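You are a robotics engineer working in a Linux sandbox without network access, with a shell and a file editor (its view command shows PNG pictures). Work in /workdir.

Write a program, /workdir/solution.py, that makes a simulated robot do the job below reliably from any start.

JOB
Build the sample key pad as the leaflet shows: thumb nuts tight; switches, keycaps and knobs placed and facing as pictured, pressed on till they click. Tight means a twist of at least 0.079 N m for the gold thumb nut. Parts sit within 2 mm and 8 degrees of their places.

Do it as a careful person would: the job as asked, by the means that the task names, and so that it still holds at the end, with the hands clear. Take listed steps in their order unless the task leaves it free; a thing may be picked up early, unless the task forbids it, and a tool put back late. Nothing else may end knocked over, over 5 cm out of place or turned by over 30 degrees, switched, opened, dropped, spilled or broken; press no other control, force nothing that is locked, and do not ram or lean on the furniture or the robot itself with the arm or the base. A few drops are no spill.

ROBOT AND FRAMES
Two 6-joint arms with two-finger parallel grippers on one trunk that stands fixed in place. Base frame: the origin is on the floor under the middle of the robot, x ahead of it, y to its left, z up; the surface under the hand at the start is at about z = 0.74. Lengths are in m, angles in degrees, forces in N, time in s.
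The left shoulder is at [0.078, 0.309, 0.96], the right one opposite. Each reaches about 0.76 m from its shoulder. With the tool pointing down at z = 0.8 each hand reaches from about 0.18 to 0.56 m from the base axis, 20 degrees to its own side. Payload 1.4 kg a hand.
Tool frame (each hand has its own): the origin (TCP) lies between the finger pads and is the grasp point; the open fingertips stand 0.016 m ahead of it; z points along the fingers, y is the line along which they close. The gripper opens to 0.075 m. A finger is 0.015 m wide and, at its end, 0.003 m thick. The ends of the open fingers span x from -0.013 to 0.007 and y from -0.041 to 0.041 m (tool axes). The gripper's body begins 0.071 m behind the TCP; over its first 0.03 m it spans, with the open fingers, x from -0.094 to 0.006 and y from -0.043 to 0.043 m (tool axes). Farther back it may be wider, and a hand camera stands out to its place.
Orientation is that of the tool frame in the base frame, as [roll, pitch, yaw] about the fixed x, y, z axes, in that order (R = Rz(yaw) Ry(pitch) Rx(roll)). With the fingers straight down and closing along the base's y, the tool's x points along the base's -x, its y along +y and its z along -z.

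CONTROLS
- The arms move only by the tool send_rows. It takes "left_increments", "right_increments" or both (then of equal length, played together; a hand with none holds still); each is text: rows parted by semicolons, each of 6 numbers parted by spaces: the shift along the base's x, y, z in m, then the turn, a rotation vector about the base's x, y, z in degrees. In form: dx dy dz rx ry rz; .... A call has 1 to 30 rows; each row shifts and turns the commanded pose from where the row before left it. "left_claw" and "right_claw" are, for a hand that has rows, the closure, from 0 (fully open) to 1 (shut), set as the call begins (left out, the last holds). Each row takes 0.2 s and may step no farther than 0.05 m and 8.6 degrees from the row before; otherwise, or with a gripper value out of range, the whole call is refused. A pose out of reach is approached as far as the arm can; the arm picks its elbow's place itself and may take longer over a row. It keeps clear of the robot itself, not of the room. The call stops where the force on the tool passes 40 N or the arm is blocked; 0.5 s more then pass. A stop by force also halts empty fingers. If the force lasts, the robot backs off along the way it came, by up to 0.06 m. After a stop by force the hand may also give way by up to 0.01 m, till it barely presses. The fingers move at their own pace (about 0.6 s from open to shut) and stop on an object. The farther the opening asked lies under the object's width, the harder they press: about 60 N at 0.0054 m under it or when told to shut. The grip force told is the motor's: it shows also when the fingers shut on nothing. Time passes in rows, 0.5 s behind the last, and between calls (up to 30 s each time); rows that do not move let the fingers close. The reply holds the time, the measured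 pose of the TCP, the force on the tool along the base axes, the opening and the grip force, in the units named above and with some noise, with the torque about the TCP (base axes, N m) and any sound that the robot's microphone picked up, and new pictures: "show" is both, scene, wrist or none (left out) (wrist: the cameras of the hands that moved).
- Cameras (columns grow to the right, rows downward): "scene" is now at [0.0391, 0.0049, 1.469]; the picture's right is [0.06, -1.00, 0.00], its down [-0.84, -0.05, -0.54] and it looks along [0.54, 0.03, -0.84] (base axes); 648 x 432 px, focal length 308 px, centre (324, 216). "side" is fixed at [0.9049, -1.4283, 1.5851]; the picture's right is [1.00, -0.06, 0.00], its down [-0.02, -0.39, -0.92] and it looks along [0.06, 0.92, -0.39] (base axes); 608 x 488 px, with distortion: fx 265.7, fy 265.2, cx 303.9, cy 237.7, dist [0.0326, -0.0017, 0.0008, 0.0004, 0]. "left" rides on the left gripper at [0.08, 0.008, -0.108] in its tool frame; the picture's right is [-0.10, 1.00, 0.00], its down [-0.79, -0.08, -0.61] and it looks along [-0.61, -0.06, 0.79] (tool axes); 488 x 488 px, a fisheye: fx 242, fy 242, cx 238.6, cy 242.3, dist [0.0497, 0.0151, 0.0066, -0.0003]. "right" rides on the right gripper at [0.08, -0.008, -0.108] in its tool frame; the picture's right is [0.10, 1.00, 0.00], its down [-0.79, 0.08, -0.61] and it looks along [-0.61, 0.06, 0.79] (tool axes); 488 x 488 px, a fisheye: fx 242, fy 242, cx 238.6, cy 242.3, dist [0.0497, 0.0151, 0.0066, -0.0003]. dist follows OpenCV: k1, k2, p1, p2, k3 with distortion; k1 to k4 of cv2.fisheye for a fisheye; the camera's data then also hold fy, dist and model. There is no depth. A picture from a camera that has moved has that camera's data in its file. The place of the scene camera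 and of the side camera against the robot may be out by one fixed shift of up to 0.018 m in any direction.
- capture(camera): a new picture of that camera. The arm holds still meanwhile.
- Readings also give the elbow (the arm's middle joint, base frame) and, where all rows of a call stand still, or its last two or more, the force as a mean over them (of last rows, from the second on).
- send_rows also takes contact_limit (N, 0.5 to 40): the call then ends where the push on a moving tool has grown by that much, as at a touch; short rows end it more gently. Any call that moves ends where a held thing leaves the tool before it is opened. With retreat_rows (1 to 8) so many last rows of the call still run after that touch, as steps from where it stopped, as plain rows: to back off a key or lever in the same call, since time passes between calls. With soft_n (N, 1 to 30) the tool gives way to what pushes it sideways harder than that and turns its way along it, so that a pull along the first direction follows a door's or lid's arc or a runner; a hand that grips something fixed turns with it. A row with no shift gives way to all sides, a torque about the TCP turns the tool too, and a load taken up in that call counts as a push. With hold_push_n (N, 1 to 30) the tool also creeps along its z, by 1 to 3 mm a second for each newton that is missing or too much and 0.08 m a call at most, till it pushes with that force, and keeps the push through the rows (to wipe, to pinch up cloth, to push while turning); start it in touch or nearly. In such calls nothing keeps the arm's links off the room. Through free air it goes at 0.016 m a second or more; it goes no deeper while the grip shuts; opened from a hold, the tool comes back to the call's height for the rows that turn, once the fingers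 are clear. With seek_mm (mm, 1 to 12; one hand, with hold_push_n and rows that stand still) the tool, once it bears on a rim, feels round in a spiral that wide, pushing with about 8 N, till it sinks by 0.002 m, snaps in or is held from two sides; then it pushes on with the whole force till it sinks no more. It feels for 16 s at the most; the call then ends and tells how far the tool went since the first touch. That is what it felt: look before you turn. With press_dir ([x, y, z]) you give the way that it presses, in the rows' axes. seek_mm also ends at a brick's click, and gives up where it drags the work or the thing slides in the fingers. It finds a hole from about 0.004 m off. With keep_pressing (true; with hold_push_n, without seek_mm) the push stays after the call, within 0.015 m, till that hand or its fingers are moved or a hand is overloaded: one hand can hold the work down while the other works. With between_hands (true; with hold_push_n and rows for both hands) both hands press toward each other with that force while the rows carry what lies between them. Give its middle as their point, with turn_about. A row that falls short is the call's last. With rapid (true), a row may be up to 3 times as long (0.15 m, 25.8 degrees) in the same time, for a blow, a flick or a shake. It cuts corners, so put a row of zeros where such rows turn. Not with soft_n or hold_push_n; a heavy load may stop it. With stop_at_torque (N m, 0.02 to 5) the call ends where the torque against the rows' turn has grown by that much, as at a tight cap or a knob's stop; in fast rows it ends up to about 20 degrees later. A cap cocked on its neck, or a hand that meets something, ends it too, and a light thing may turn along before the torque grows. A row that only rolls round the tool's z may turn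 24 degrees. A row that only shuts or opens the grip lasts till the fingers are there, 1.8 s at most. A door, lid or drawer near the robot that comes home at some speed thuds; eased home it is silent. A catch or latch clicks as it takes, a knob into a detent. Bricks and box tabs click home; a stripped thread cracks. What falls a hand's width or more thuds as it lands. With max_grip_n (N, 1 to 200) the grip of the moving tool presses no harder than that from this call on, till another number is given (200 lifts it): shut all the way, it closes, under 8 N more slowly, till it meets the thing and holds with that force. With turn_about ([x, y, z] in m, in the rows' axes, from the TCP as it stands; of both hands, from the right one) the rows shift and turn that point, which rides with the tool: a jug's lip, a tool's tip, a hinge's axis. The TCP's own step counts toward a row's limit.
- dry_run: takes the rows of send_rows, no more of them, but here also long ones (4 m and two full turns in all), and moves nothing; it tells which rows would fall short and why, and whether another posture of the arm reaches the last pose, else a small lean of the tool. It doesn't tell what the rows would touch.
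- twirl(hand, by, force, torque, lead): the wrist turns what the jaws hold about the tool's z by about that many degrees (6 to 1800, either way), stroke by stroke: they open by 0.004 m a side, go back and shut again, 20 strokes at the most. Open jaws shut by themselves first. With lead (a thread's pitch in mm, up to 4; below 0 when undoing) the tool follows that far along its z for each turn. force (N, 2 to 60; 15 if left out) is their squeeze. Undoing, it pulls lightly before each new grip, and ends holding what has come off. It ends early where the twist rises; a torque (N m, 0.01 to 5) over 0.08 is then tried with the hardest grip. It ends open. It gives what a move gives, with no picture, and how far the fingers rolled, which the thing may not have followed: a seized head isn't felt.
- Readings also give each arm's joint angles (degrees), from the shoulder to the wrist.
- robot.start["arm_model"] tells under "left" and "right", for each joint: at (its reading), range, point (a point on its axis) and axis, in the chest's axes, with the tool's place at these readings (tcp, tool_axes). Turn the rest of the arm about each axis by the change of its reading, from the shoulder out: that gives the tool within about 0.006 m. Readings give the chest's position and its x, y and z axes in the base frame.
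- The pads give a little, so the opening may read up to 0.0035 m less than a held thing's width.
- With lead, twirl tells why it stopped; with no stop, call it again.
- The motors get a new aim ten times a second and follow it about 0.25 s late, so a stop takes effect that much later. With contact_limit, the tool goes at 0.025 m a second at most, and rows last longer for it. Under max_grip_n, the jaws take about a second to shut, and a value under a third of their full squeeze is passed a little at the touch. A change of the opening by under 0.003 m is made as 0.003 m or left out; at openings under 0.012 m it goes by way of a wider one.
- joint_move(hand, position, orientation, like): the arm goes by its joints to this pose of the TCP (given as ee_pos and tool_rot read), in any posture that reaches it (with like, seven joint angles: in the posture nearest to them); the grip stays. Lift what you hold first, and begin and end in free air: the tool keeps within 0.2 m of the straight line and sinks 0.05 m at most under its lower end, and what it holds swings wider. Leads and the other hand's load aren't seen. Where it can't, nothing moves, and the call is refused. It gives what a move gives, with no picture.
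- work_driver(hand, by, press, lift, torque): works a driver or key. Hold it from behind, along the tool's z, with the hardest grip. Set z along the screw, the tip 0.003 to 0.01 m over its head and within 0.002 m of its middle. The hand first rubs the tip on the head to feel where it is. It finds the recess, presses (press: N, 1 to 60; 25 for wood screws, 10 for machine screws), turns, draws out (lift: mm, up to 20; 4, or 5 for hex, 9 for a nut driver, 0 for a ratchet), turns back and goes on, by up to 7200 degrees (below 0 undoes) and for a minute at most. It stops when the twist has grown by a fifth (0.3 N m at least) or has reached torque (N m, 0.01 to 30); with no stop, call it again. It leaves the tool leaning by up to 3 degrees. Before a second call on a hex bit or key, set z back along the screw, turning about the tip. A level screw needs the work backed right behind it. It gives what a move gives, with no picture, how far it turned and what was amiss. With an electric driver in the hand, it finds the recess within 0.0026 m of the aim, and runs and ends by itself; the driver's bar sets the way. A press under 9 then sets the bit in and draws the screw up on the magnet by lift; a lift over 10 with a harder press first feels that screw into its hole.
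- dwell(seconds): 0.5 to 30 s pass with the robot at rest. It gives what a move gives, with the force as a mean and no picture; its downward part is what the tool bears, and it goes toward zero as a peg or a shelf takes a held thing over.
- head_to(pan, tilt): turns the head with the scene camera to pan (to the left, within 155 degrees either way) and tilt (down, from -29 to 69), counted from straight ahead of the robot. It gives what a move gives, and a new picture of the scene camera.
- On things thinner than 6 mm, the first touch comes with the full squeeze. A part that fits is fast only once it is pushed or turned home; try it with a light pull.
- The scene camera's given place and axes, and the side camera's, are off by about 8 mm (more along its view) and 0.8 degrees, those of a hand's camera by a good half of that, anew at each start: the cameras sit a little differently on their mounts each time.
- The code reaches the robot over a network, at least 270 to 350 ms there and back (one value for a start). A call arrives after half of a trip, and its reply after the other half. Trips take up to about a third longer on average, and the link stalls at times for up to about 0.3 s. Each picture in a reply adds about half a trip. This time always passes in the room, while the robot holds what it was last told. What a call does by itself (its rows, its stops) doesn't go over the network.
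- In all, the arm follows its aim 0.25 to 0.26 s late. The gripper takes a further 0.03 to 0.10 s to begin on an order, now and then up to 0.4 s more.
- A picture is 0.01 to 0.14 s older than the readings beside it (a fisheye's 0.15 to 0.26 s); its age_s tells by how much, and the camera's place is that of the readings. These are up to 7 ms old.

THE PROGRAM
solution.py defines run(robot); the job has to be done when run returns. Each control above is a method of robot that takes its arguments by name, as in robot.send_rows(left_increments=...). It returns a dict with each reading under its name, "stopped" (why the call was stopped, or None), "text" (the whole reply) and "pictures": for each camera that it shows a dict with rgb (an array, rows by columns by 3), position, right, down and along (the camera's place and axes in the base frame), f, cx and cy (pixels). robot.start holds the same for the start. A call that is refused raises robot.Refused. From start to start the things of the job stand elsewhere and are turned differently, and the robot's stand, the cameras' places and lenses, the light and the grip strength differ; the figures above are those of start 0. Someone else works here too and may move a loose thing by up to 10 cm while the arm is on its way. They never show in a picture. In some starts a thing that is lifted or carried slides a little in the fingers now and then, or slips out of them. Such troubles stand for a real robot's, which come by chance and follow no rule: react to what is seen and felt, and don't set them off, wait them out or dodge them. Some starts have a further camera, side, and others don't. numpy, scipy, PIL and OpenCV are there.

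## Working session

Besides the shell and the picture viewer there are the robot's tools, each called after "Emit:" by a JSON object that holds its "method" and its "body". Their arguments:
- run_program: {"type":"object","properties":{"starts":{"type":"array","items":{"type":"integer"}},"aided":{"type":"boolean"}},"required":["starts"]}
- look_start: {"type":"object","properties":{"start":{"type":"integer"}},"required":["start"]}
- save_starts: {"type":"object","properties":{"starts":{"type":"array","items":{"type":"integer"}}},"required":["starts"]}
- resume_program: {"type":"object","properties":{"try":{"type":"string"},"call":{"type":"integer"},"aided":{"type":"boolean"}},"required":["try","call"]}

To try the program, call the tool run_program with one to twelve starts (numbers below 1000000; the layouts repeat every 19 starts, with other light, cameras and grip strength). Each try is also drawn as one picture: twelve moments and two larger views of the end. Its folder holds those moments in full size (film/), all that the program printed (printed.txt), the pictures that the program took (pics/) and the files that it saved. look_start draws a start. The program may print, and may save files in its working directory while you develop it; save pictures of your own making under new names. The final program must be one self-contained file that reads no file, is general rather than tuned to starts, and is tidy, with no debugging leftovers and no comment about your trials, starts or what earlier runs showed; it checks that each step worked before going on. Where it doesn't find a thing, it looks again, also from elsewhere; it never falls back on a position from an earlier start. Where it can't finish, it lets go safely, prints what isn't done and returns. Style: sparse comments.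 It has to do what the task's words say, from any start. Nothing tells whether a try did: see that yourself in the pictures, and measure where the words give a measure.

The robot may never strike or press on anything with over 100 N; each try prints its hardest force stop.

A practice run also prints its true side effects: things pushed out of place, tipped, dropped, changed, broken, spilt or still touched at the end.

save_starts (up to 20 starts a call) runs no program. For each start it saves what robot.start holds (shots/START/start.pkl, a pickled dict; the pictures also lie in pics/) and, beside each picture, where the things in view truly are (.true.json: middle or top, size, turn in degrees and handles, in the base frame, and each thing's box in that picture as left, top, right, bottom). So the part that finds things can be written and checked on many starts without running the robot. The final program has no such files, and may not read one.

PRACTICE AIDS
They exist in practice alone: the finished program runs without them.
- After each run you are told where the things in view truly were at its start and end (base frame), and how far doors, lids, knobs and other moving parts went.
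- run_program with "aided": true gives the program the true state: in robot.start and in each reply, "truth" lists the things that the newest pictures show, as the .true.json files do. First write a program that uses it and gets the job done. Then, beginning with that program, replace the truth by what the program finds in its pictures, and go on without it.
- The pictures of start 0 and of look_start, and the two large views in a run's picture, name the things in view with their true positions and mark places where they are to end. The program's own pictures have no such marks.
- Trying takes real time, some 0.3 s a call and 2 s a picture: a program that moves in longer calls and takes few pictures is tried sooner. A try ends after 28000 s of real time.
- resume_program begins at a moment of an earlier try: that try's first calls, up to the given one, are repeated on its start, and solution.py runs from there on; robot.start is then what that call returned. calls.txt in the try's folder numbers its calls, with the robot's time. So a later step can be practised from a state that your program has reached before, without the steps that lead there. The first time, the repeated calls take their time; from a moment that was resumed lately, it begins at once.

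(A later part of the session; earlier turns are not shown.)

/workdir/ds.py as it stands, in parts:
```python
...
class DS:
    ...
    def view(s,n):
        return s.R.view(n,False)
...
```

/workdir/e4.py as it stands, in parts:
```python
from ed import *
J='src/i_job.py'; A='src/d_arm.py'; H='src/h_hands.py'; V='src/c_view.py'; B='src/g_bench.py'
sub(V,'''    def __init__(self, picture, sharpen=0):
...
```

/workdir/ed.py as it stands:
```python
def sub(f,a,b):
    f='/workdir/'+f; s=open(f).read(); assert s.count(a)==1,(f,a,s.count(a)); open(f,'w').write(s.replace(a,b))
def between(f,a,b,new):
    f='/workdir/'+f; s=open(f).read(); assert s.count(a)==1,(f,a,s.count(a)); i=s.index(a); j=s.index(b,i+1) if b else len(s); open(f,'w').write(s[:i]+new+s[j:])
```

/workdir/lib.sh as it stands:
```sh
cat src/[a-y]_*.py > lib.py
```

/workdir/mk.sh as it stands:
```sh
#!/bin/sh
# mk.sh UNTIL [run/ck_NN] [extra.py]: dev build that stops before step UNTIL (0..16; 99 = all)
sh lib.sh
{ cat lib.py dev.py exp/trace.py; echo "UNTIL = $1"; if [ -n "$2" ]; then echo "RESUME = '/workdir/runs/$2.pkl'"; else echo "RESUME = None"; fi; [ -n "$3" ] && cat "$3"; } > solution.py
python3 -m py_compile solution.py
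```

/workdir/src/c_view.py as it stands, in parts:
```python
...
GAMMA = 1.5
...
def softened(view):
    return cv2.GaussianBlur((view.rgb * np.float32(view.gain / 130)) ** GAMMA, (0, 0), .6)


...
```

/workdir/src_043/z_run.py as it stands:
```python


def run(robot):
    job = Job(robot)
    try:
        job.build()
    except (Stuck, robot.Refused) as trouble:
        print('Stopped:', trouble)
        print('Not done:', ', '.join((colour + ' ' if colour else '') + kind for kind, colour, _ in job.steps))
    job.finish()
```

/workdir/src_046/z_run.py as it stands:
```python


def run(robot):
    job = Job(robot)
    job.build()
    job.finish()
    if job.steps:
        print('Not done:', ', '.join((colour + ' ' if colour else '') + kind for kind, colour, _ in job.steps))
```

```bash
cd /workdir && cat src/h_hands.py
```

```text
# ---------------------------------------------------------------- picking up and putting down

ANCHORS = np.array([[.36, .24], [.36, -.24], [.41, 0], [.45, .15], [.45, -.15], [.3, .38], [.3, -.38]])
FEEL = .007  # how far from its believed height the fingertips feel for the bench
SIGHT = np.linspace([2, 0, 9], [80, 0, -108], 20)[2:17] * MM  # from a part in the fingers to the camera
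SPOTS = GRID[40:200:4, 40:-40:4].reshape(-1, 2)


def room_map(blocked):
    """The distance of each cell from the nearest blocked one."""
    return cv2.distanceTransform((~blocked).astype(np.uint8), cv2.DIST_L2, 3) * CELL


def fingertip(T, width):
    """The height of the lowest corner of the open fingers."""
    return carry(T, list(product((-.0053, .0065), (-width / 2, width / 2), [TIP[2]])))[:, 2].min()


def rights(arm, G):
    """True if a tipped part in this grip can be stood up without the hand meeting the bench, else None."""
    return carry(G, BODY)[:, 2].min() > 0 or None


class Handler(Bench):
    """Gets things into a hand, by way of a free spot on the bench where one grip will not do."""

    def __init__(self, robot):
        super().__init__(robot)
        self.reserved = np.zeros(GRID.shape[:2], bool)

    def clash_meter(self, thing):
        """A function that tells how badly the hand, opened for the thing, runs into others or looks past them."""
        tops, points = self.heights(thing), hand_points(thing.opening)
        maps = [(TABLE + cv2.dilate(tops, disc(margin)), weight) for margin, weight in ((.002, 6), (.006, 1))]

        def clash(P):
            X, line = carry(P, points), carry(P, SIGHT)
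            hiding = 0 if thing.long else np.clip(12 * (TABLE + tops[cells(line)] - line[:, 2]).max() / MM, 0, 80)
            return hiding + sum(weight * max(0, (level[cells(X)] - X[:, 2]).max() / MM) for level, weight in maps)
        return clash

    def holds(self, thing, T, clash, goal_for=None):
        """(cost, arm, grip) for each way to grip the thing at T, or only those that suit a goal."""
        for (cost, G), arm in product(thing.grips(T), self.ready):
            P = T @ G
            if goal_for and goal_for(arm, G) is None:
                continue
            q = arm.reaches(P)
            if q is not None and arm.reaches(lifted(P, .028), 2) is not None:
                missed = sum(close(P, M, 8, 10) for M in thing.missed)
                cost += clash(P) + .5 * max(0, 25 - arm.slack(q)) + 1.5 * max(0, 50 - np.degrees(q[2]))
                if cost < 250:
                    yield cost + 60 * missed, arm, G

    def landings(self, thing, tilt):
        """Free places on the bench for the thing with this tilt, turned every way."""
        room = room_map((self.heights(thing) > 0) | self.reserved)
        for yaw in range(0, 360, 15 if thing.long else 30):
            T = thing.lying(TABLE * UP, rz(yaw) @ ry(tilt))
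            free = room[cells(SPOTS[:, None] + carry(T, thing.outline)[:, :2])].min(1)
            merits = np.minimum(free, .03) - .12 * np.linalg.norm(SPOTS - ANCHORS[:, None], axis=2)
            for k in set(np.where(free > .008, merits, -9).argmax(1)):
                if free[k] > .008:
                    yield (.03 - min(free[k], .03)) / MM, pose([*SPOTS[k], 0]) @ T

    def staging(self, thing, holds, clash, goal_for=None):
        """(arm, grip, place) to put the thing where a grip suits the goal, or at least to stand it up further."""
        now = holds[0][1].tool() @ holds[0][1].hold if thing.T is None else thing.T
        tilt = tilt_of(now) if not thing.long and tilt_of(now) > 30 else 0
        stages = list(product([r for r in thing.spec.rests if r < max(tilt - 40, 1)], (0, 12, 22) if tilt else [0]))
        for rest, lean in stages + ([(thing.rest(tilt), 0)] if tilt > 60 else []):
            best, later = (np.inf,), {}
            landings = list(self.landings(thing, rest + lean))
            for (cost, arm, G), (k, (tight, T)) in product(holds[:40], enumerate(landings)):
                P = T @ thing.squared(G)
                cost += tight + 60 * apart(T[:3, 3], now[:3, 3])
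                if cost + later.get(k, 0) > best[0] - 3 or not arm.may_reach(P):
                    continue
                cost += clash(P)
                if cost > best[0] - 3 or arm.reaches(P, 8) is None or arm.reaches(lifted(P, .025)) is None:
                    continue
                then = rights if rest else None if tilt else goal_for
                if then and k not in later:
                    there = thing.lying(carry(T, thing.middle) * [1, 1, 0] + TABLE * UP, T[:3, :3] @ ry(-lean))
                    later[k] = min((h[0] for h in islice(self.holds(thing, there, clash, then), 4)), default=np.inf)
                best = min(best, (cost + later.get(k, 0), arm, G, T), key=lambda b: b[0])
            if best[0] < np.inf:
                return best
        return np.inf, None, None, None

    def plan(self, thing, goal_for):
        """(arm, grip, place on the way or None) for the thing's next move."""
        clash = self.clash_meter(thing)
        holds = sorted(self.holds(thing, thing.T, clash), key=lambda h: h[0])
        direct = next((h for h in holds if goal_for and not thing.tipped and goal_for(*h[1:]) is not None), (np.inf,))
        if holds and direct[0] > holds[0][0] + 40:
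            staged = self.staging(thing, holds, clash, goal_for)
            if staged[0] + 30 < direct[0]:
                return staged[1:]
        if direct[0] == np.inf:
            thing.T, thing.missed = None, []
            raise Stuck('no hand can get at the ' + thing.name)
        return direct[1], direct[2], None

    def fetch(self, thing, goal_for=None):
        """Get the thing into a hand so that goal_for(arm, grip) has a goal for it. Without that, only move it aside."""
        for _ in range(12):
            if thing.T is None:
                self.search(thing)
            arm, G, landing = self.plan(thing, goal_for)
            goal = goal_for(arm, G) if landing is None else None
            if self.pick(arm, thing, G):
                if landing is None:
                    return arm, goal
                self.put(arm, landing)
                if goal_for is None:
                    return arm, landing
        raise Stuck('cannot get hold of the ' + thing.name)

    def pick(self, arm, thing, G):
        """Returns whether the thing is in the hand; if not, where it lies has been seen anew."""
        planned = thing.T
        opening = thing.opening + .006 * (not close(G, thing.squared(G), 9, 5))
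        self.travel(arm, thing.raised(planned @ G, .026), opening)
        if not self.confirm(arm, thing):
            thing.decoys += [thing.place] * any(apart(thing.place, M[:3, 3]) < .01 for M in thing.missed)
            thing.missed.append(thing.T)
            self.search(thing, thing.place)
            return False
        if not close(planned, thing.T, 8, 8):
            return False
        aim, floor = np.zeros(3), TABLE if thing.long else None
        for attempt in range(6):
            P = thing.T @ G
            sink = 0 if floor else fingertip(P, opening) - TABLE + FEEL
            arm.go(thing.raised(P, .012), pose(aim) @ lifted(P, -sink), step=.004)
            if not floor and fingertip(arm.tool(), opening) < TABLE + FEEL:
                floor = fingertip(arm.tool(), opening)
                thing.T = lifted(thing.T, floor - TABLE)
            view = arm.snap()
            fit = self.see(view, thing, spread(3, .3, 2, .4) if sink else spread(1.5, .3, 2, .7))
            if fit.quality < .3:
                break
            thing.T = thing.seen(view, fit, floor or TABLE)
            miss = carry(thing.T @ G, TIP) - carry(arm.tool(), TIP)
            if floor and np.abs(miss / MM / [2.5, 2.5, 1.4]).max() < 1 + .1 * attempt:
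                if self.grip(arm, thing, G):
                    return True
                break
            aim += .4 * (carry(P, TIP) - carry(arm.tool(), TIP)).clip(-.003, .003) * [1, 1, not sink]
        thing.missed.append(P)
        arm.jaws(opening)
        arm.go(thing.raised(P, .026), step=.008)
        return False

    def grip(self, arm, thing, G):
        """Shut the fingers, which centre and square the thing, and lift it."""
        error = offset(np.eye(4), inv(arm.tool()) @ thing.T @ G) * [1, 0, 1, 0, 1, 0]
        arm.jaws(0)
        if not -3.5 < arm.width / MM - thing.spec.width < 1.5:
            return False
        self.heights()
        away = thing.raised(arm.tool(), .022)
        arm.held, thing.T = thing, None
        arm.hold = arm.taken = nudge(np.eye(4), error) @ inv(thing.squared(G))
        arm.go(away, step=.008)
        self.see_held(arm.snap())
        return True

    def see_held(self, view):
        """See how the thing sits in the fingers now. Returns its solids in the camera's frame."""
        arm, thing = view.arm, view.arm.held
        if arm.dropped():
            raise Stuck('the %s slipped out' % thing.name)
        tilt = 3 if thing.spec.period == 90 else .3  # the fingers hide what would tell the tilt of a round part
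        sigmas = (spread(1.5, 1.5), spread(4, 6)) if thing.long else \
            (spread(1.2, tilt / 4, 1.5, .4), spread(2.5, tilt, 3, 1))
        fit, slid = (view.locate(thing.shape, arm.grip @ arm.taken, sigma, view.hand) for sigma in sigmas)
        if slid.quality > max(fit.quality + .1, .33) and slid.count > .8 * fit.count:
            arm.hold = arm.taken = thing.aligned(inv(arm.grip) @ slid.T, arm.hold)
        elif fit.quality > .33:
            arm.hold = thing.aligned(inv(arm.grip) @ fit.T, arm.hold)
        return moved(thing.shape.solids, arm.grip @ arm.hold)

    def let_go(self, arm):
        thing, arm.held = arm.held, None
        arm.relax()
        arm.jaws(thing.opening)
        arm.go(lifted(arm.tool(), .026), step=.008)

    def put(self, arm, T):
        thing = arm.held
        self.travel(arm, lifted(T @ inv(arm.hold), .018))
        self.see_held(arm.snap())
        arm.go(lifted(T @ inv(arm.hold), .008), lifted(T @ inv(arm.hold), -.005), step=.004)
        there = arm.tool() @ arm.hold
        if there[2, 3] - T[2, 3] > .006:
            self.tops[footprint(carry(T, thing.corners), .004)] = .02
            raise Stuck('something is in the way of the ' + thing.name)
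        self.let_go(arm)
        thing.rests(thing.lying(carry(there, thing.middle) * [1, 1, 0] + TABLE * UP,
                                rz(yaw_of(there @ pose(R=rz(90))) - 90) @ ry(thing.rest(tilt_of(T)))))
        if not self.confirm(arm, thing):
            self.search(thing, thing.place)

    def recover(self):
        """After a mishap: put down what a hand still holds, and find what it has lost."""
        for arm in self.arms:
            thing = arm.held
            if arm.dropped():
                arm.held = None
                self.search(thing, carry(arm.tool(), TIP) * [1, 1, 0] + TABLE * UP)
            elif thing:
                arm.go(arm.above(arm.tool(), arm.tool()[2, 3] + .02), step=.008)
                landing = self.staging(thing, [(0, arm, inv(arm.hold))], self.clash_meter(thing))[3]
                if landing is None:
                    raise Stuck('no room to put down the ' + thing.name)
                self.put(arm, landing)
```

```bash
cd /workdir && cat src/i_job.py src/z_run.py
```

```text
# ---------------------------------------------------------------- building the key pad

# In mm: the heights on the base at which a part sits home and at which it meets the rim of its place,
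# how far off it is set on that rim to feel its height, and how near it has to be to go in.
Mate = namedtuple('Mate', 'home rim aside play')
MATES = dict(board=Mate(RAILS, STUD_TOP, 0, .9), plate=Mate(RAILS + BOARD_THICK, STUD_TOP, 0, .9),
             nut=Mate(PLATE_TOP, STUD_TOP, 4.5, .9), switch=Mate(18.6, PLATE_TOP, 4, .9),
             cap=Mate(30, 33.3, 5, 1.2), knob=Mate(24.6, 36, 5.5, .8))
DOUBT = 3.6  # mm by which a picture may misjudge a height
SWING, STROKES = 104, 11
TIGHT, WRIST_FRICTION = .079, .065  # N m


class Hole:
    """Where a hole may still be, as a cloud of guesses of its shift and turn, thinned out by each miss."""

    def __init__(self, play, lever):
        self.scale = np.array([1, 1, np.radians(lever)]) / play
        self.guesses = np.random.default_rng(0).standard_t(5, (500, 3)) * [.9, .8, .5 if lever > 20 else 0]
        self.guesses[0], self.weights = 0, np.ones(500)

    def near(self, offsets):
        return np.exp(-.5 * (((self.guesses - offsets[..., None, :]) * self.scale) ** 2).sum(-1))

    def likeliest(self):
        return self.guesses[np.argmax(self.near(self.guesses) @ self.weights)]

    def not_at(self, where):
        self.weights *= 1 - .85 * self.near(where)


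class Job(Handler):
    def __init__(self, robot):
        super().__init__(robot)
        self.home, self.misjudged = None, 0
        self.flaws, self.buttons, self.snapped = [], {}, 0
        self.steps = [('base', None, 0), ('board', None, 0), ('plate', None, 0)] + \
            [('nut', 'gold', x) for x in STUDS] + [('switch', c, x) for c, x in zip(SWITCHES, KEYS)] + \
            [('cap', c, x) for c, x in zip(CAPS, KEYS)] + [('knob', 'silver', x) for x in SHAFTS]

    @property
    def clicks(self):
        return sum(arm.clicks for arm in self.arms)

    @property
    def clicked(self):
        """Whether the part at hand has snapped home, and whatever popped off meanwhile has too."""
        return self.clicks > self.snapped

    def build(self):
        while self.steps:
            for attempt in range(8):
                try:
                    self.recover()
                    for arm in self.arms[len(self.ready):1 if self.home is None and attempt < 3 else 2]:
                        self.get_bearings(arm)
                    self.step(*self.steps[0])
                    break
                except Exception as trouble:
                    self.report(trouble)
            else:
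                return
            self.steps.pop(0)

    def report(self, trouble):
        print('Trouble:', trouble)

    def step(self, kind, colour, x):
        if kind == 'base':
            return self.place_base()
        if self.base.T is None or not close(self.home, self.base.T, 25, 15):
            self.place_base()
        seat = pose([x * MM, 0, MATES[kind].home * MM])
        spare = [t for t in self.long + self.small if (t.kind, t.colour) == (kind, colour) and t.seat is None]
        thing = min(spare, key=lambda t: 9 if t.T is None else apart(t.place, carry(self.base.T, seat[:3, 3])))
        arm, seat = self.fetch(thing, self.goal_finder(thing, seat))
        self.misjudged, self.snapped = 0, max(self.snapped, self.clicks)
        if thing.long:
            self.thread(arm, seat)
            askew = self.misfit(arm, thing, seat)
            if askew is not None:
                thing.rests(askew)
                raise Stuck('the %s does not sit right' % thing.name)
        elif kind == 'nut':
            self.screw_on(arm, seat)
        else:
            self.press_on(arm, seat)
        thing.seat, self.base.shape = seat, Shape().add(self.base.shape).add(thing.shape, seat)

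    def site(self):
        """The best place for the base within reach of both hands, and the things that lie in its way."""
        self.heights()
        room, things, best = room_map(self.tops > 0), self.lying_about(self.base), []
        for x, y, yaw in product(np.arange(.315, .37, .01), np.arange(-.05, .065, .01), range(-20, 21, 5)):
            T = pose([x, y, TABLE], rz(yaw - 90))
            outline = carry(T, self.base.outline)
            blockers = [t for t in things if apart(t.place, (x, y)) < .25
                        and (np.abs(carry(inv(T) @ t.T, t.outline)[:, :2]) < [.109, .041]).all(1).any()]
            cost = 700 * np.hypot(1.5 * (x - .32), y) + .8 * abs(yaw) + sum(100 if t.long else 30 for t in blockers)
            if outline[:, 0].min() > .282:
                best.append((cost + 2e4 * max(0, .012 - room[cells(outline)].min()), T, blockers))
        return min(best, key=lambda b: b[0])[1:]

    def place_base(self):
        if self.base.T is None:
            self.search(self.base)
        views = None
        for _ in range(14):
            site, blockers = self.site()
            self.reserved = footprint(carry(site, self.base.corners), .02)
            if blockers:
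                self.fetch(min(blockers, key=lambda t: not t.long))
            elif views is None:
                points = carry(site, [[-.045, 0, 0], [.045, 0, 0]])
                views = [v for p, swing in zip(points, (-40, 40)) for v in self.look(self.spotter(p), p, swing, 0, .21)]
                self.census(views, self.reserved)
            else:
                break
        else:
            raise Stuck('cannot clear a place for the base')

        def goal_for(arm, G):
            return next((T for T in (site, site @ pose(R=rz(180)))
                         if all(arm.reaches(lifted(T @ G, dz)) is not None for dz in (0, .03))), None)
        self.put(*self.fetch(self.base, goal_for))
        if apart(self.base.place, site[:3, 3]) > .015:
            raise Stuck('the base is not where it was put')
        self.home = self.base.T

    def goal_finder(self, thing, seat):
        """A function that gives the seat, turned if the part allows, to which an arm can bring it with a grip."""
        seats, known = [seat @ pose(R=rz(a)) for a in range(0, 360, max(thing.symmetry, 15))], {}

        def suits(arm, S):
            P = self.base.T @ S
            if thing.kind == 'nut':
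                bearing = arm.bearing(P[:3, 3])
                if abs(wrap(yaw_of(P) + 180 - bearing - SWING)) > 7.6:
                    return False
                poses = [pose(P[:3, 3], facing(bearing + a)) for a in np.linspace(-SWING, SWING, 9)]
            elif thing.long or abs(S[0, 1]) < .1:
                poses = [P]
            else:
                return False
            key = arm, tuple(P.round(2).ravel())
            if key not in known:
                known[key] = all(arm.reaches(T, 4) is not None for T in poses + [lifted(P, .03)]) and \
                    (not thing.long or self.beside(arm, P, 4))
            return known[key]

        def goal_for(arm, G):
            if G[2, 2] > -(.8 if thing.long else .99):
                return None
            return next((S for S in seats if suits(arm, S @ G)), None)
        return goal_for

    def beside(self, arm, P, margin):
        """Tool poses within reach, raised and to either side of P, from which a long part does not hide the base."""
        poses = [pose(self.base.T[:3, :3] @ [0, y, .026]) @ P for y in (-.045, .045)]
        return [T for T in poses if arm.reaches(T, margin) is not None]

    def see_pad(self, view, blockers, prior=None):
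        """A fit of the base with all that is on it, or None."""
        T, sigma = (upright(self.base.T), spread(3, .3, 1.5, 1.5)) if prior is None else (prior, spread(1, .2, .7, .05))
        sigma[3] /= 6  # so narrow a thing shows little of its roll
        fit = view.locate(self.base.shape, inv(view.eye) @ T, sigma, view.hand + blockers)
        return fit if fit.quality > .38 else None

    def sight(self, arm, seat, rim=None):
        """Where the seat is, from a picture that also shows the part in the hand.

        A part that rests on a rim of known height (mm) tells by how much the pictures misjudge heights.
        """
        kind = arm.held.kind
        for _ in range(4):
            view = arm.snap()
            blockers = self.see_held(view)
            fit = self.see_pad(view, blockers)
            if fit:
                last, self.base.T = self.base.T, view.eye @ fit.T
                if close(last, self.base.T, 4, 2):
                    break
        else:
            self.search(self.base, self.base.place)
            raise Stuck('the base has been moved')
        seen = self.landing(arm, self.base.T @ seat)[1]
        if rim is not None and abs(rim - seen) < DOUBT:
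            self.misjudged = seen - rim
        if self.misjudged:
            ray = carry(self.base.T, seat[:3, 3]) - view.eye[:3, 3]
            felt = pose(ray / ray[2] * self.misjudged * MM) @ self.base.T
            fit = self.see_pad(view, blockers, felt) or Fit(inv(view.eye) @ felt)
        layer = dict(nut=self.base, knob=self.board).get(kind, self.plate)
        T = fit.T
        if self.plate.seat is not None:
            at = np.eye(4) if layer is self.base else layer.seat
            others = [s for t in self.long + self.small if t is not layer and t.seat is not None
                      for s in moved(t.shape.solids, T @ t.seat)]
            fit = view.refine(SHAPES[layer.kind], T @ at, T @ at, spread(.5, .02, .3, .02), view.hand + blockers + others)
            T = fit.T @ inv(at) if fit.quality > .4 else T
        target = view.eye @ T @ seat
        return lifted(target, (self.landing(arm, target)[1] - seen + self.misjudged) * MM)

    def run_up(self, arm, T):
        """Tool poses that bring the part down to T rolling, so that the sideways joints come to rest alike each time."""
        roll = turn(rz(arm.bearing(T[:3, 3]))[:, 0] * np.radians(2))
        return pose(T[:3, 3] + .005 * UP, roll @ T[:3, :3]) @ inv(arm.hold), T @ inv(arm.hold)

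    def peck(self, arm, target, shift, rim, depth=11):
        """Come down on the target, shifted (mm, mm, degrees). Returns how far off it the part stops, and how high."""
        T = target @ pose([shift[0] * MM, shift[1] * MM, rim * MM], rz(shift[2]))
        P, now = T @ inv(arm.hold), arm.tool()
        arm.go(lifted(now, max(0, P[2, 3] + .006 - now[2, 3])), *self.run_up(arm, lifted(T, .004)),
               lifted(P, -depth * MM), step=.0035)
        if arm.dropped() and not self.clicked:
            raise Stuck('the %s slipped out' % arm.held.name)
        return self.landing(arm, target)

    def landing(self, arm, target):
        d = offset(target, arm.tool() @ arm.hold)
        return np.r_[d[:2] / MM, np.degrees(d[5])], d[2] / MM

    def thread(self, arm, seat):
        """Lower the board or the plate over both studs."""
        mate = MATES[arm.held.kind]
        rim, hole, bias = mate.rim - mate.home, Hole(mate.play, STUDS[1]), np.zeros(3)
        for attempt in range(16):
            if attempt % 8 == 0:
                P = self.base.T @ seat @ inv(arm.hold)
                sides = self.beside(arm, P, 1) or [lifted(P, .026)]
                side = min(sides, key=lambda T: T[:3, 0] @ T[:3, 3]) @ arm.hold
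                arm.go(lifted(arm.tool(), .015 * bool(attempt)), step=.008)
                self.travel(arm, lifted(side, .005) @ inv(arm.hold))
                arm.go(*self.run_up(arm, side), step=.0035)
                target = self.sight(arm, seat)
                arm.go(target @ pose([0, 0, (rim + 12) * MM]) @ inv(arm.hold), step=.01)
            aim = hole.likeliest()
            landed, height = self.peck(arm, target, aim + bias, rim, 7)
            if height < rim - 2.5:
                arm.go(lifted(arm.tool(), -(min(height, 9) + 8) * MM), step=.004)
                self.see_held(arm.snap())
                if np.abs(carry(inv(target) @ arm.tool() @ arm.hold, np.outer(STUDS, [MM, 0, 0]))[:, 2]).max() < .005:
                    return self.let_go(arm)
            hole.not_at(landed)
            bias += .5 * (aim - landed).clip(-2, 2)
        raise Stuck('the %s does not go over the studs' % arm.held.name)

    def entries(self, arm, seat):
        """Feel for the seat with a small part. Yields the seat's pose each time that the part has sunk in or clicked."""
        kind = arm.held.kind
        mate, axes = MATES[kind], inv(seat)[:3, :3]
        rim, hole, bias = mate.rim - mate.home, Hole(mate.play, 0), np.zeros(3)
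        shy = axes[:, 0] * (kind == 'cap')  # away from the cap before it
        self.travel(arm, self.base.T @ seat @ pose([0, 0, (rim + 14) * MM]) @ inv(arm.hold))
        target, level = self.sight(arm, seat), False
        for attempt in range(20):
            aim = hole.likeliest() + .3 * shy if level else axes[:, 1] * mate.aside + 1.8 * shy
            landed, height = self.peck(arm, target, aim + bias, rim)
            if not self.clicked and height > rim - (2 if level else DOUBT):
                bias[:2] = (bias + (.5 if level else .3) * (aim - landed).clip(-2, 2))[:2].clip(-3, 3)
                if kind != 'nut' and np.hypot(*landed[:2]) < 1.5 and height < rim + .5:
                    arm.press(target[:3, 3], 11)
                target = self.sight(arm, seat, None if level else rim)
                landed, height = self.landing(arm, target)
            if self.clicked or height < rim - 1.5:
                yield target
            elif height > rim + 2:
                bias += .6 * shy
            if level:
                hole.not_at(landed * [1, 1, 0])
            level = attempt % 8 < 7 and height < rim + 1.8 and (level or np.hypot(*landed[:2]) > 2.5)
        raise Stuck('the %s does not go in' % arm.held.name)

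    def bear_down(self, arm, point, forces):
        for force in forces:
            if not self.clicked:
                arm.press(point, force)
                if arm.stopped:
                    break

    def press_on(self, arm, seat):
        """Press the part in with the grip and, if the fingertips meet the plate before it clicks, from above."""
        thing, mate, x = arm.held, MATES[arm.held.kind], seat[0, 3]
        for target in self.entries(arm, seat):
            self.bear_down(arm, target[:3, 3], (11, 18, 24))
            if self.clicked:
                break
            arm.press(target[:3, 3], 5)
            landed, height = self.landing(arm, self.sight(arm, seat))
            if height < mate.rim - mate.home - 1.5 and np.hypot(*landed[:2]) < 2:
                break
        R, top = arm.tool()[:3, :3], carry(arm.tool() @ arm.hold, thing.corners[:, 2].max() * UP)
        self.buttons[x] = arm, inv(self.base.T) @ pose(top - R @ TIP, R)
        self.let_go(arm)
        for key in [x] + sorted(self.buttons, key=lambda key: abs(key - x)) + [x]:
            if not self.clicked:
                self.push(*self.buttons[key])
        if not self.clicked:
            if self.misfit(arm, thing, seat) is not None:
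                self.search(thing, top * [1, 1, 0] + TABLE * UP)
                raise Stuck('the %s has come off' % thing.name)
            self.flaws.append('the %s has not clicked' % thing.name)
        self.snapped = self.clicks

    def push(self, arm, button):
        """Press on the top of a fitted part with shut fingers."""
        P = self.base.T @ button
        self.travel(arm, lifted(P, .014), 0)
        arm.jaws(0)
        arm.go(lifted(P, -.007), step=.0035)
        self.bear_down(arm, carry(P, TIP), (18, 24, 29, 33))
        arm.relax()
        arm.go(lifted(P, .018), step=.008)

    def screw_on(self, arm, seat):
        nut = arm.held
        for _ in self.entries(arm, seat):
            start = arm.tool()
            axis = (start @ arm.hold)[:3, 3]
            lead = wrap(yaw_of(start) + 180 - arm.bearing(axis))
            first, last = min(0, SWING - lead), -SWING - lead
            arm.spin(start, axis, 0, last, 3, 8)
            height = arm.tool()[2, 3]
            arm.go(lifted(arm.tool(), .007), step=.004)
            if arm.tool()[2, 3] - height < .0035:
                break
            self.travel(arm, lifted(start, .015))
        arm.send([arm.solve(pose(axis, rz(last)) @ pose(-axis) @ start, arm.q)] * 2)
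        start = start @ pose([(inv(start) @ [*axis, 1])[0] + .001, 0, 0])  # the nut in the middle of the pads
        arm.held = None
        for stroke in range(1, 3 * STROKES):
            arm.spin(start, axis, last, first, 0, 20, 2, claw=nut.opening + .002, rapid=True)
            turned = self.tighten(arm, start, axis, first) if stroke >= STROKES else first
            if turned is None:
                break
            arm.spin(start, axis, turned, last, 0, 16, 5, claw=0, max_grip_n=8, rapid=True)
            if arm.stopped or arm.width < .009:
                arm.jaws(nut.opening + .012)
                arm.go(pose(axis, rz(last)) @ pose(-axis) @ start, step=.004)
        else:
            self.flaws.append('a nut is not tight')
        arm.held = nut
        self.let_go(arm)

    def tighten(self, arm, start, axis, angle):
        """Turn the nut a little at a time with a hard grip. Returns None once it is tight, else the angle reached."""
        arm.jaws(0)
        twists = [0]
        for _ in range(10):
            arm.spin(start, axis, angle, angle - 4, 0, 2)
            angle -= 4
            twists.append(abs(arm.command[5] - arm.q[5]) * STIFFNESS[5] - WRIST_FRICTION)
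            if np.mean(twists[-2:]) > 2.5 * TIGHT:
                return None
        return None if np.mean(sorted(twists)[-2:]) > 2 * TIGHT else angle

    def misfit(self, arm, thing, seat):
        """None if the thing is seen to sit on its seat, else its likeliest pose."""
        whole = Shape().add(self.base.shape).add(thing.shape, seat)
        for attempt in range(3):
            view = next(iter(self.look(arm, self.base.place, 70 * (-1) ** attempt, 0, .2)), None) if attempt else None
            view = view or arm.snap()
            T = inv(view.eye) @ upright(self.base.T)
            T = view.locate(whole, T, spread(2, .3, 1, 1.5), view.hand).T @ seat
            sigma = spread(2, 2) if thing.long else spread(1, 2, 3, 1)
            fit = view.locate(thing.shape, T, sigma, view.hand + moved(self.base.shape.solids, T @ inv(seat)))
            score = fit.quality if thing.long else thing.judge(view, Fit(fit.T, count=fit.count, quality=fit.quality)) + .15
            if score > .5 and close(T, fit.T, 3.5, 2.5 if thing.long else 7):
                return None
        return view.eye @ fit.T

    def finish(self):
        """Leave nothing in the hands, and the hands clear."""
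        for tidy in (self.recover, lambda: [self.park(arm) for arm in self.arms]):
            try:
                tidy()
            except Exception as trouble:
                self.report(trouble)


def run(robot):
    job = Job(robot)
    job.build()
    job.finish()
    left = job.flaws + [(colour + ' ' if colour else '') + kind for kind, colour, _ in job.steps]
    if left:
        print('Not done:', ', '.join(left))
```

```bash
cd /workdir && cat dev.py exp/trace.py sm.py f.sh a5.py; ls runs | tail -30; df -h . | tail -1
```

```text
# ================================================================ DEV ONLY
import pickle, resource, os, time, traceback
np.set_printoptions(precision=2, suppress=True, linewidth=170)


class Rec:
    def __init__(self, robot):
        self.robot, self.start, self.Refused, self.n, self.log, self.truth = robot, robot.start, robot.Refused, 0, [], robot.start.get('truth')
        self.t = 0

    def __getattr__(self, name):
        if name.startswith('__'):

        def call(**kw):
            self.n += 1
            r = getattr(self.robot, name)(**kw)
            self.t = r.get('time_s', self.t)
            if r.get('truth'):
                self.truth = r['truth']
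            self.log.append((self.n, name, kw, {k: v for k, v in r.items() if k != 'pictures'}))
            extra = [l for l in r.get('text', '').split('\n') if l and not l.startswith(('stops so far', 'left_', 'right_', 'time_s', 'chest', 'head pan', 'left joints', 'right joints'))]
            if extra and name != 'capture':
                say('   >>', name, ' | '.join(extra)[:300])
            return r
        return call


REC = None
VIEWS = []


def say(*a):
    with open('dev.txt', 'a') as f:
        print('[%d %.0fs]' % (REC.n, REC.t), *a, file=f)


_snap = Arm.snap


def snap(self):
    v = _snap(self)
    v.n, v.fits = REC.n, []
    VIEWS.append(dict(n=REC.n, side=self.side, q=v.q, width=self.width, grip=self.grip.copy(), cal=self.cal.copy(), fits=v.fits))
    return v


Arm.snap = snap
_locate = View.locate


def locate(self, shape, T, sigma, blockers, *a, **k):
    f = _locate(self, shape, T, sigma, blockers, *a, **k)
    name = next((n for n, s in SHAPES.items() if s is shape), None)
    if name and hasattr(self, 'fits'):
        self.fits.append((name, T, f.T, f.quality, f.count))
    return f


View.locate = locate


_send = Arm.send
SENT = []


def send(self, commands, *a, **k):
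    text = _send(self, commands, *a, **k)
    r = self.reply
    SENT.append((REC.n, self.side, self.command.copy(), self.q.copy(), np.r_[r[self.side + '_ft_force'], r[self.side + '_ft_torque']]))
    return text


Arm.send = send


class Pk(pickle.Pickler):
    def persistent_id(self, o):
        if o is REC:
            return 'robot'
        for n, s in SHAPES.items():
            if o is s:
                return 'shape:' + n
        if isinstance(o, type) and globals().get(o.__name__) is o:
            return 'class:' + o.__name__


class Un(pickle.Unpickler):
    def persistent_load(self, k):
        return REC if k == 'robot' else SHAPES[k[6:]] if k.startswith('shape:') else globals()[k[6:]]


def checkpoint(job, name):
    with open('ck_%s.pkl' % name, 'wb') as f:
        Pk(f).dump((REC.n, job))
    say('checkpoint', name)


def restore(path):
    REC.n, job = Un(open(path, 'rb')).load()
    job.__dict__.setdefault('home', job.base.T)
    for k, v in dict(flaws=[], buttons={}, snapped=0, misjudged=0).items():
        job.__dict__.setdefault(k, v)
    job.misjudged = 0
    for a in job.arms:
        a.__dict__.setdefault('clicks', 0)
    for t in job.long + job.small:
        for k, v in Thing(t.kind, t.colour).__dict__.items():
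            if k not in t.__dict__ or k == 'spec':
                setattr(t, k, v)
    return job


def dev_run(robot, main):
    global REC
    REC = Rec(robot)
    t0 = time.time()
    try:
        main(REC)
    except BaseException:
        say(traceback.format_exc())
        print(traceback.format_exc()[-600:])
    finally:
        print('calls', REC.n, 'pictures', len(VIEWS), 'sim', REC.t, 'MB', resource.getrusage(resource.RUSAGE_SELF).ru_maxrss // 1024, 'cpu', round(time.process_time()), 'real', round(time.time() - t0))
        start = {k: v for k, v in robot.start.items()}
        pickle.dump((start, REC.log, VIEWS), open('log.pkl', 'wb'))
        pickle.dump(SENT, open('sent.pkl', 'wb'))


def mmdeg(d):
    return np.r_[d[:3] / MM, np.degrees(d[3:])].round(1)


def trace(cls, name, after=None, before=None):
    old = getattr(cls, name)

    def new(self, *a, **k):
        b = before(self, *a, **k) if before else None
        r = old(self, *a, **k)
        if after:
            after(self, r, b, *a, **k)
        return r
    setattr(cls, name, new)


def desc(arm, P):
    h = yaw_of(P @ pose(R=rz(90))) - 90
    return '%s at %s swing %d tilt %d' % (arm.side, (P[:3, 3] / MM).round(), wrap(h - arm.bearing(P[:3, 3])), np.degrees(np.arccos(np.clip(-P[2, 2], -1, 1))))


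def true_of(thing):
    key = {'base': 'pad base', 'board': 'pad board', 'plate': 'switch plate'}.get(thing.kind) or thing.colour
    ts = [t for t in REC.truth or [] if key in t['name'] and (thing.long or thing.kind.replace('cap', 'keycap') in t['name'])]
    return [(t['centre'], t['yaw'], t['tilt']) for t in ts]


trace(Job, 'step', before=lambda s, *a: say('=== STEP', *a))
trace(Job, 'get_bearings', lambda s, r, b, arm: say('bearings', arm.side, np.degrees(arm.cal[:6]), 'missing', [t.name for t in s.long + s.small if t.T is None and t.seat is None],
                                                    'sightings', len(s.calibration.sightings), 'misfit', np.percentile(s.calibration.misfit, [50, 90])))
trace(Job, 'site', lambda s, r, b: say('site', r[0][:2, 3], yaw_of(r[0]), [t.name for t in r[1]]))
trace(Job, 'plan', lambda s, r, b, t, g: say('plan', t.name, 'tilt %d' % tilt_of(t.T), desc(r[0], t.T @ r[1]), 'clash %d' % s.clash_meter(t)(t.T @ r[1]), 'direct' if r[2] is None else 'via ' + desc(r[0], r[2] @ r[1])))
trace(Job, 'confirm', lambda s, r, b, arm, t: say('  confirm', t.name, r, 'pics', REC.n - b[1], 'q %.2f' % VIEWS[-1]['fits'][-1][3], 'moved', mmdeg(offset(b[0], t.T))), lambda s, arm, t: (t.T, REC.n))
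trace(Job, 'grip', before=lambda s, arm, t, G: say('  grip miss', ((carry(t.T @ G, TIP) - carry(arm.tool(), TIP)) / MM).round(1), 'q %.2f' % VIEWS[-1]['fits'][-1][3], 'floor %.1f' % ((carry(t.T, t.corners)[:, 2].min() - TABLE) / MM), 'tip %.1f' % ((fingertip(arm.tool(), t.opening) - TABLE) / MM)),
      after=lambda s, r, b, arm, t, G: say('  grip', r, 'w %.1f' % (arm.width / MM), *(['off', mmdeg(offset(np.eye(4), arm.hold @ t.squared(G)))] if r else [])))
trace(Job, 'see_held', lambda s, r, b, v: say('    held q', ['%.2f' % f[3] for f in v.fits[-2:]], mmdeg(offset(b, v.arm.hold))), lambda s, v: v.arm.hold)
trace(Job, 'see_pad', lambda s, r, b, v, *a: say('    pad', r and ('q %.2f' % r.quality, mmdeg(offset(s.base.T, v.eye @ r.T)))))
trace(Job, 'sight', lambda s, r, b, arm, seat, *h: say('  sight', 'T' if h else '', 'vis %.1f' % s.landing(arm, s.base.T @ seat)[1], 'layer', mmdeg(offset(s.base.T @ seat, r))[[0, 1, 5]], 'part', mmdeg(offset(r, arm.tool() @ arm.hold))))
trace(Job, 'peck', lambda s, r, b, arm, T, shift, rim, *a, **k: say('  peck aim', shift.round(1), 'landed', r[0].round(1), 'over rim %.1f' % (r[1] - rim), 'Fz %.1f' % arm.force[2]))
trace(Arm, 'press', lambda s, r, b, p, f: say('  press', f, 'Fz %.1f' % s.force[2], 'moved', ((s.tool() - b)[:3, 3] / MM).round(1)), lambda s, *a: s.tool())
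trace(Arm, 'spin', lambda s, r, b, st, ax, a0, a1, *a, **k: a1 < a0 and say('  spin %d %d' % (a0, a1), 'lag %.1f' % np.degrees(s.command[5] - s.q[5]), 'Tz', s.reply[s.side + '_ft_torque'][2], 'w %.1f' % (s.width / MM), 'at', ((s.tool() - st)[:3, 3] / MM).round(1)))
trace(Job, 'put', lambda s, r, b, arm, T: say('  put', b.name, mmdeg(offset(T, b.T))), lambda s, arm, T: arm.held)
trace(Job, 'search', lambda s, r, b, t, *a: say('  found', t.name, t.place, 'tilt %d' % tilt_of(t.T), true_of(t)), lambda s, t, *a: say('  SEARCH', t.name))
trace(Job, 'misfit', lambda s, r, b, arm, t, seat: say('  sits', t.name, r is None, 'q %.2f' % VIEWS[-1]['fits'][-1][3], mmdeg(offset(*VIEWS[-1]['fits'][-1][1:3])), true_of(t), true_of(s.base)))
trace(Job, 'push', before=lambda s, *a: say('  PUSH'))
Job.report = lambda s, e: isinstance(e, Stuck) or say('  ERROR', traceback.format_exc())
trace(Job, 'census', lambda s, r, b, *a: say('  census', [(t.name, t.place) for t in s.small if t.T is not b[t]]), lambda s, *a: {t: t.T for t in s.small})
CUR = {}
trace(Job, 'pick', before=lambda s, arm, t, G: CUR.update(G=G))
trace(Job, 'see', lambda s, r, b, v, t, sig: sig[0] < .0035 and say('    try q %.2f' % r.quality, 'arm', ((carry(t.T @ CUR['G'], TIP) - carry(v.arm.tool(), TIP)) / MM).round(1), 'fit', ((v.eye @ r.T - t.T)[:3, 3] / MM).round(1)))
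_init = Stuck.__init__
Stuck.__init__ = lambda s, m: (_init(s, m), say('  STUCK', m))[0]
_recover = Job.recover
LAST = [None]


def recover(self):
    if len(self.steps) != LAST[0]:
        LAST[0] = len(self.steps)
        checkpoint(self, '%02d' % (15 - len(self.steps)))
        if 15 - len(self.steps) >= UNTIL:
            raise KeyboardInterrupt
    _recover(self)


Job.recover = recover


def main(robot):
    job = restore(RESUME) if RESUME else Job(robot)
    try:
        job.build()
        if job.steps:
            print('Stopped:', job.steps[0])
            say('STOPPED', job.steps[0])
        if REC.truth and job.base.T is not None and not any(a.held for a in job.arms):
            job.look(job.arms[1], job.base.place, 0, 10, .2)
            say('FINAL', [(t['name'], t['centre'], t['yaw'], t['tilt']) for t in REC.truth])
        job.finish()
        say('END')
    except KeyboardInterrupt:
        pass


def run(robot):
    dev_run(robot, main)
# summary of runs: sm.py 039 [-v]
import sys,glob,re,numpy as np
WANT={'key pad board':(0,0,11,360),'switch plate':(0,0,5,360),'white':(-58,0,20,360),'green':(-38.95,0,20,360),'orange':(-19.9,0,20,180),'grey skip':(-.85,0,20,360)}
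for d in sorted(glob.glob('/workdir/runs/%s_*'%sys.argv[1]),key=lambda d:int(d.split('start')[1])):
    try: L=open(d+'/dev.txt').read().split('\n')
    except OSError: print(d,'no dev.txt'); continue
    n=int(d.split('start')[1]); t=lambda l:int(re.match(r'\[\d+ (\d+)s',l).group(1))
    L2=[l for l in L if re.match(r'\[\d+ \d+s',l)]
    steps=[];cur=None
    for l in L2:
        if 'checkpoint' in l: cur=dict(t=t(l),p=0,g=0,f=0,tw=[],n=l.split()[-1]); steps.append(cur)
        elif cur:
            if ' peck ' in l: cur['p']+=1
            if ' grip True' in l: cur['g']+=1
            m=re.search(r'  press (\d+)',l)
            if m: cur['f']=int(m.group(1))
            m=re.search(r'spin \S+ \S+ lag (\S+)',l)
            if m: cur['tw'].append(m.group(1))
    s=' '.join('%dp%s'%(c['p'],'/%dN'%c['f'] if c['f'] else '/'+','.join(c['tw'][-2:])+'(%d)'%len(c['tw']) if c['tw'] else '') for c in steps[1:15] if c['p'])
    bad='no final'
    for l in L2:
        if 'FINAL' in l:
            F=eval(l.split('FINAL ')[1]); b=[f for f in F if f[0]=='key pad base']
            if not b: continue
            b=b[0]; a=np.radians(b[2]); R=np.array([[np.cos(a),np.sin(a),0],[-np.sin(a),np.cos(a),0],[0,0,1]]); bad=[]; cnt=0
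            for f in F:
                p=R@(np.array(f[1])-b[1])*1000; y=f[2]-b[2]
                w=next((v for k,v in WANT.items() if k in f[0]),None)
                if 'gold' in f[0]: w=(85*np.sign(p[0]),0,15,1)
                if 'knob' in f[0]: w=(28 if p[0]<42 else 56,0,18,1)
                if w:
                    cnt+=1
                    if np.abs(p-w[:3]).max()>2.1 or abs(p[2]-w[2])>.6 or abs((y+w[3]/2)%w[3]-w[3]/2)>4 or f[3]>3: bad.append((f[0],p.round(),y,f[3]))
            bad='OK' if not bad and cnt==10 else 'BAD %d %s'%(cnt,bad)
    print('start %d (L%d) %ds %s grips %d |'%(n,n%19,t(L2[-1]),bad[:200],sum(c['g'] for c in steps)),s)
    ev=[re.sub(r'\s+',' ',l)[:110] for l in L if re.search(r'STUCK|SEARCH|STOPPED|Error|thud|pop|crack|grip False|False pics|stopped|blocked',l)]
    out=[]
    for e in ev:
        k=e.split('] ',1)[-1]
        if out and out[-1][1]==k: out[-1][2]+=1
        else: out.append([e,k,1])
    for e,k,c in out[:int(sys.argv[2]) if len(sys.argv)>2 else 8]: print('     ',e,'x%d'%c if c>1 else '')
f () 
{ 
    awk -v a=$2 -v b=$3 '{n=substr($1,2)+0} n>=a && n<=b' runs/$1/dev.txt | grep -v "checkpoint" | cut -c1-${4:-165}
}
from dv import *
import lib,glob,re,collections,sys
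D=collections.defaultdict(lambda:collections.defaultdict(list))
def soft(c):
    @lru_cache(2)
    def softened(view):
        g=np.float32(view.rgb)
        if c:
            chroma=g-g.mean(2,keepdims=True)
            g=(g+c*cv2.GaussianBlur(chroma,(0,0),.6)).clip(0)
        return cv2.GaussianBlur((g * np.float32(view.gain / 130)) ** GAMMA, (0, 0), .6)
    return softened
V={c:soft(c) for c in (0,1,2)}
for d in sorted(glob.glob('runs/049_*'))+sorted(glob.glob('runs/046_*'))[1:7]:
    R=Run(d[5:]); name=None
    for l in open(d+'/dev.txt'):
        m=re.search(r'\] plan (.*?) tilt',l)
        if m: name=m.group(1)
        m=re.match(r'\[(\d+) \S+ +(confirm|try) ',l)
        if m and name and ' ' in name:
            n=int(m.group(1))
            if n not in R.by: continue
            v=R.view(n); F=[f for f in v.fits if f[0]==name.split()[1]]
            if not F or F[0][3]<.2: continue
            k,T0,T,q,cnt=F[0]; sg=spread(3,.4,6,1.5)
            D[name]['old'].append((q,0))
            for c in V:
                lib.softened=V[c]
                a=v.refine(SHAPES[k],T,T,sg,v.hand).quality
                W=T@pose([0,0,0]); W[:3,3]+=[0,-.028,0]
                b=v.locate(SHAPES[k],W,sg,v.hand).quality if m.group(2)=='confirm' else np.nan
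                D[name][c].append((a,b))
for n in sorted(D):
    print('%-14s'%n,*['%s: %s %s|'%(c,np.percentile(np.array(v)[:,0],[0,5,50]).round(2),np.nanpercentile(np.array(v)[:,1],[50,90]).round(2) if c!='old' else '') for c,v in D[n].items()])
043_start73
043_start75
044_start61
045_start64
046_start79
046_start80
046_start82
046_start84
046_start85
046_start86
046_start87
046_start89
046_start90
046_start91
046_start92
046_start94
047_start79
048_start79
049_start100
049_start102
049_start103
049_start105
049_start107
049_start110
049_start112
049_start113
049_start95
049_start96
049_start97
049_start98
/dev/vda        252G  6.9G   75G   9% /
```

```bash
cd /workdir && cat > e.py <<'EOF'
from ed import *
sub('src/c_view.py', """    return cv2.GaussianBlur((view.rgb * np.float32(view.gain / 130)) ** GAMMA, (0, 0), .6)
""", """    \"\"\"The picture for finding edges in: its light evened out and its faint colours strengthened.\"\"\"
    rgb = view.rgb * np.float32(view.gain / 130)
    rgb += 1.2 * cv2.GaussianBlur(rgb - rgb.mean(2, keepdims=True), (0, 0), .6)
    return cv2.GaussianBlur(rgb.clip(0) ** GAMMA, (0, 0), .6)
""")
EOF
python3 e.py; grep checkpoint runs/049_start102/dev.txt runs/049_start105/dev.txt | cut -c1-70; cat runs/049_start103/dev.txt | grep -n "yellow" | cut -c1-200 | head -30
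```

```text
runs/049_start102/dev.txt:[0 0s] checkpoint 00
runs/049_start102/dev.txt:[67 146s] checkpoint 01
runs/049_start102/dev.txt:[126 267s] checkpoint 02
runs/049_start102/dev.txt:[147 305s] checkpoint 03
runs/049_start102/dev.txt:[220 493s] checkpoint 04
runs/049_start105/dev.txt:[0 0s] checkpoint 00
runs/049_start105/dev.txt:[64 135s] checkpoint 01
runs/049_start105/dev.txt:[116 232s] checkpoint 02
runs/049_start105/dev.txt:[141 282s] checkpoint 03
runs/049_start105/dev.txt:[190 426s] checkpoint 04
runs/049_start105/dev.txt:[244 572s] checkpoint 05
runs/049_start105/dev.txt:[290 666s] checkpoint 06
runs/049_start105/dev.txt:[315 718s] checkpoint 07
runs/049_start105/dev.txt:[354 795s] checkpoint 08
runs/049_start105/dev.txt:[375 836s] checkpoint 09
runs/049_start105/dev.txt:[408 900s] checkpoint 10
runs/049_start105/dev.txt:[434 951s] checkpoint 11
runs/049_start105/dev.txt:[454 997s] checkpoint 12
runs/049_start105/dev.txt:[519 1123s] checkpoint 13
runs/049_start105/dev.txt:[554 1182s] checkpoint 14
runs/049_start105/dev.txt:[578 1236s] checkpoint 15
2:[44 83s] bearings left [ 0.09 -1.58  2.19  2.32  1.44  4.91] missing ['white cap', 'yellow switch'] sightings 56 misfit [ 5.7  15.48]
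43:[138 285s] bearings right [ 0.79 -0.42  1.3  -1.5  -3.1  -0.83] missing ['yellow switch'] sightings 96 misfit [ 5.11 23.33]
237:[361 832s] === STEP switch yellow -0.8499999999999943
238:[361 832s]   SEARCH yellow switch
239:[395 908s]   found yellow switch [ 0.38 -0.05  0.75] tilt 138 [([0.384, -0.055, 0.747], -89.0, 145)]
240:[395 908s] plan yellow switch tilt 138 right at [374. -46. 758.] swing -36 tilt 30 clash 0 via right at [476. -33. 757.] swing 87 tilt 32
241:[398 921s]   confirm yellow switch True pics 1 q 0.67 moved [-2.5 -0.8  1.9  0.5  4.3 -0.1]
243:[402 929s] plan yellow switch tilt 143 right at [366. -46. 756.] swing -37 tilt 49 clash 4 via right at [477. -35. 761.] swing 87 tilt 18
244:[407 933s]   confirm yellow switch False pics 4 q 0.40 moved [0. 0. 0. 0. 0. 0.]
245:[407 933s]   SEARCH yellow switch
246:[511 1109s]   STUCK cannot find the yellow switch
247:[511 1109s] === STEP switch yellow -0.8499999999999943
248:[511 1109s]   SEARCH yellow switch
249:[605 1256s]   STUCK cannot find the yellow switch
250:[605 1256s] === STEP switch yellow -0.8499999999999943
251:[605 1256s]   SEARCH yellow switch
252:[699 1406s]   STUCK cannot find the yellow switch
253:[699 1406s] === STEP switch yellow -0.8499999999999943
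254:[699 1406s]   SEARCH yellow switch
255:[793 1558s]   STUCK cannot find the yellow switch
256:[793 1558s] === STEP switch yellow -0.8499999999999943
257:[793 1558s]   SEARCH yellow switch
258:[887 1709s]   STUCK cannot find the yellow switch
259:[887 1709s] === STEP switch yellow -0.8499999999999943
260:[887 1709s]   SEARCH yellow switch
261:[981 1858s]   STUCK cannot find the yellow switch
262:[981 1858s] === STEP switch yellow -0.8499999999999943
263:[981 1858s]   SEARCH yellow switch
264:[1076 2008s]   STUCK cannot find the yellow switch
265:[1076 2008s] === STEP switch yellow -0.8499999999999943
```

```bash
cd /workdir && sh mk.sh 7 046_start79/ck_04
```

```text
(no output)
```

Emit:
{"method": "resume_program", "body": {"try": "046_start79", "call": 198, "aided": true}}

```text
start 79: the program ran to its end; ended at 780 s after 163 calls; force stops 0; side effects: none; picture: runs/050_start79/film.png
truly, at the start (base frame, m): key pad base middle [0.475, 0.132, 0.755], turned -82.0 degrees; key pad board middle [0.347, 0.288, 0.75], turned -68.0 degrees; switch plate middle [0.515, 0.35, 0.758], turned -92.0 degrees; gold thumb nut middle [0.397, 0.109, 0.747], turned -91.0 degrees; plain silver knob middle [0.571, -0.11, 0.748], turned 73.0 degrees; gold thumb nut middle [0.572, -0.048, 0.747], turned 154.0 degrees; plain silver knob middle [0.618, 0.091, 0.748], turned -164.0 degrees; red key switch middle [0.26, -0.146, 0.748], turned -67.0 degrees; brown key switch middle [0.301, -0.062, 0.748], turned -121.0 degrees; blue key switch middle [0.603, 0.044, 0.748], turned -10.0 degrees; yellow key switch middle [0.395, -0.219, 0.748], turned -109.0 degrees; white back keycap middle [0.331, 0.152, 0.745], turned 46.0 degrees; green play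 keycap middle [0.285, 0.0, 0.745], turned -143.0 degrees; orange pause keycap middle [0.543, 0.004, 0.745], turned 100.0 degrees; grey skip keycap middle [0.305, 0.097, 0.745], turned -178.0 degrees; leaflet middle [0.784, 0.234, 0.873], turned -78.0 degrees
truly, at the end (base frame, m): key pad base middle [0.343, -0.02, 0.755], turned -81.0 degrees; key pad board middle [0.343, -0.02, 0.766], turned -81.0 degrees; switch plate middle [0.343, -0.019, 0.76], turned -81.0 degrees; gold thumb nut middle [0.329, 0.064, 0.77], turned -71.0 degrees; plain silver knob middle [0.571, -0.11, 0.748], turned 73.0 degrees; gold thumb nut middle [0.357, -0.104, 0.77], turned -91.0 degrees; plain silver knob middle [0.618, 0.091, 0.748], turned -164.0 degrees; red key switch middle [0.334, 0.038, 0.766], turned 9.0 degrees; brown key switch middle [0.337, 0.019, 0.766], turned -82.0 degrees; blue key switch middle [0.603, 0.044, 0.748], turned -10.0 degrees; yellow key switch middle [0.395, -0.219, 0.748], turned -109.0 degrees; white back keycap middle [0.331, 0.152, 0.745], turned 46.0 degrees; green play keycap middle [0.285, 0.0, 0.745], turned -143.0 degrees; orange pause keycap middle [0.543, 0.004, 0.745], turned 100.0 degrees; grey skip keycap middle [0.305, 0.097, 0.745], turned -178.0 degrees; battery cover middle [0.445, -0.615, 0.82], turned -90.0 degrees
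calls 361 pictures 43 sim 779.9 MB 154 cpu 15 real 420
```

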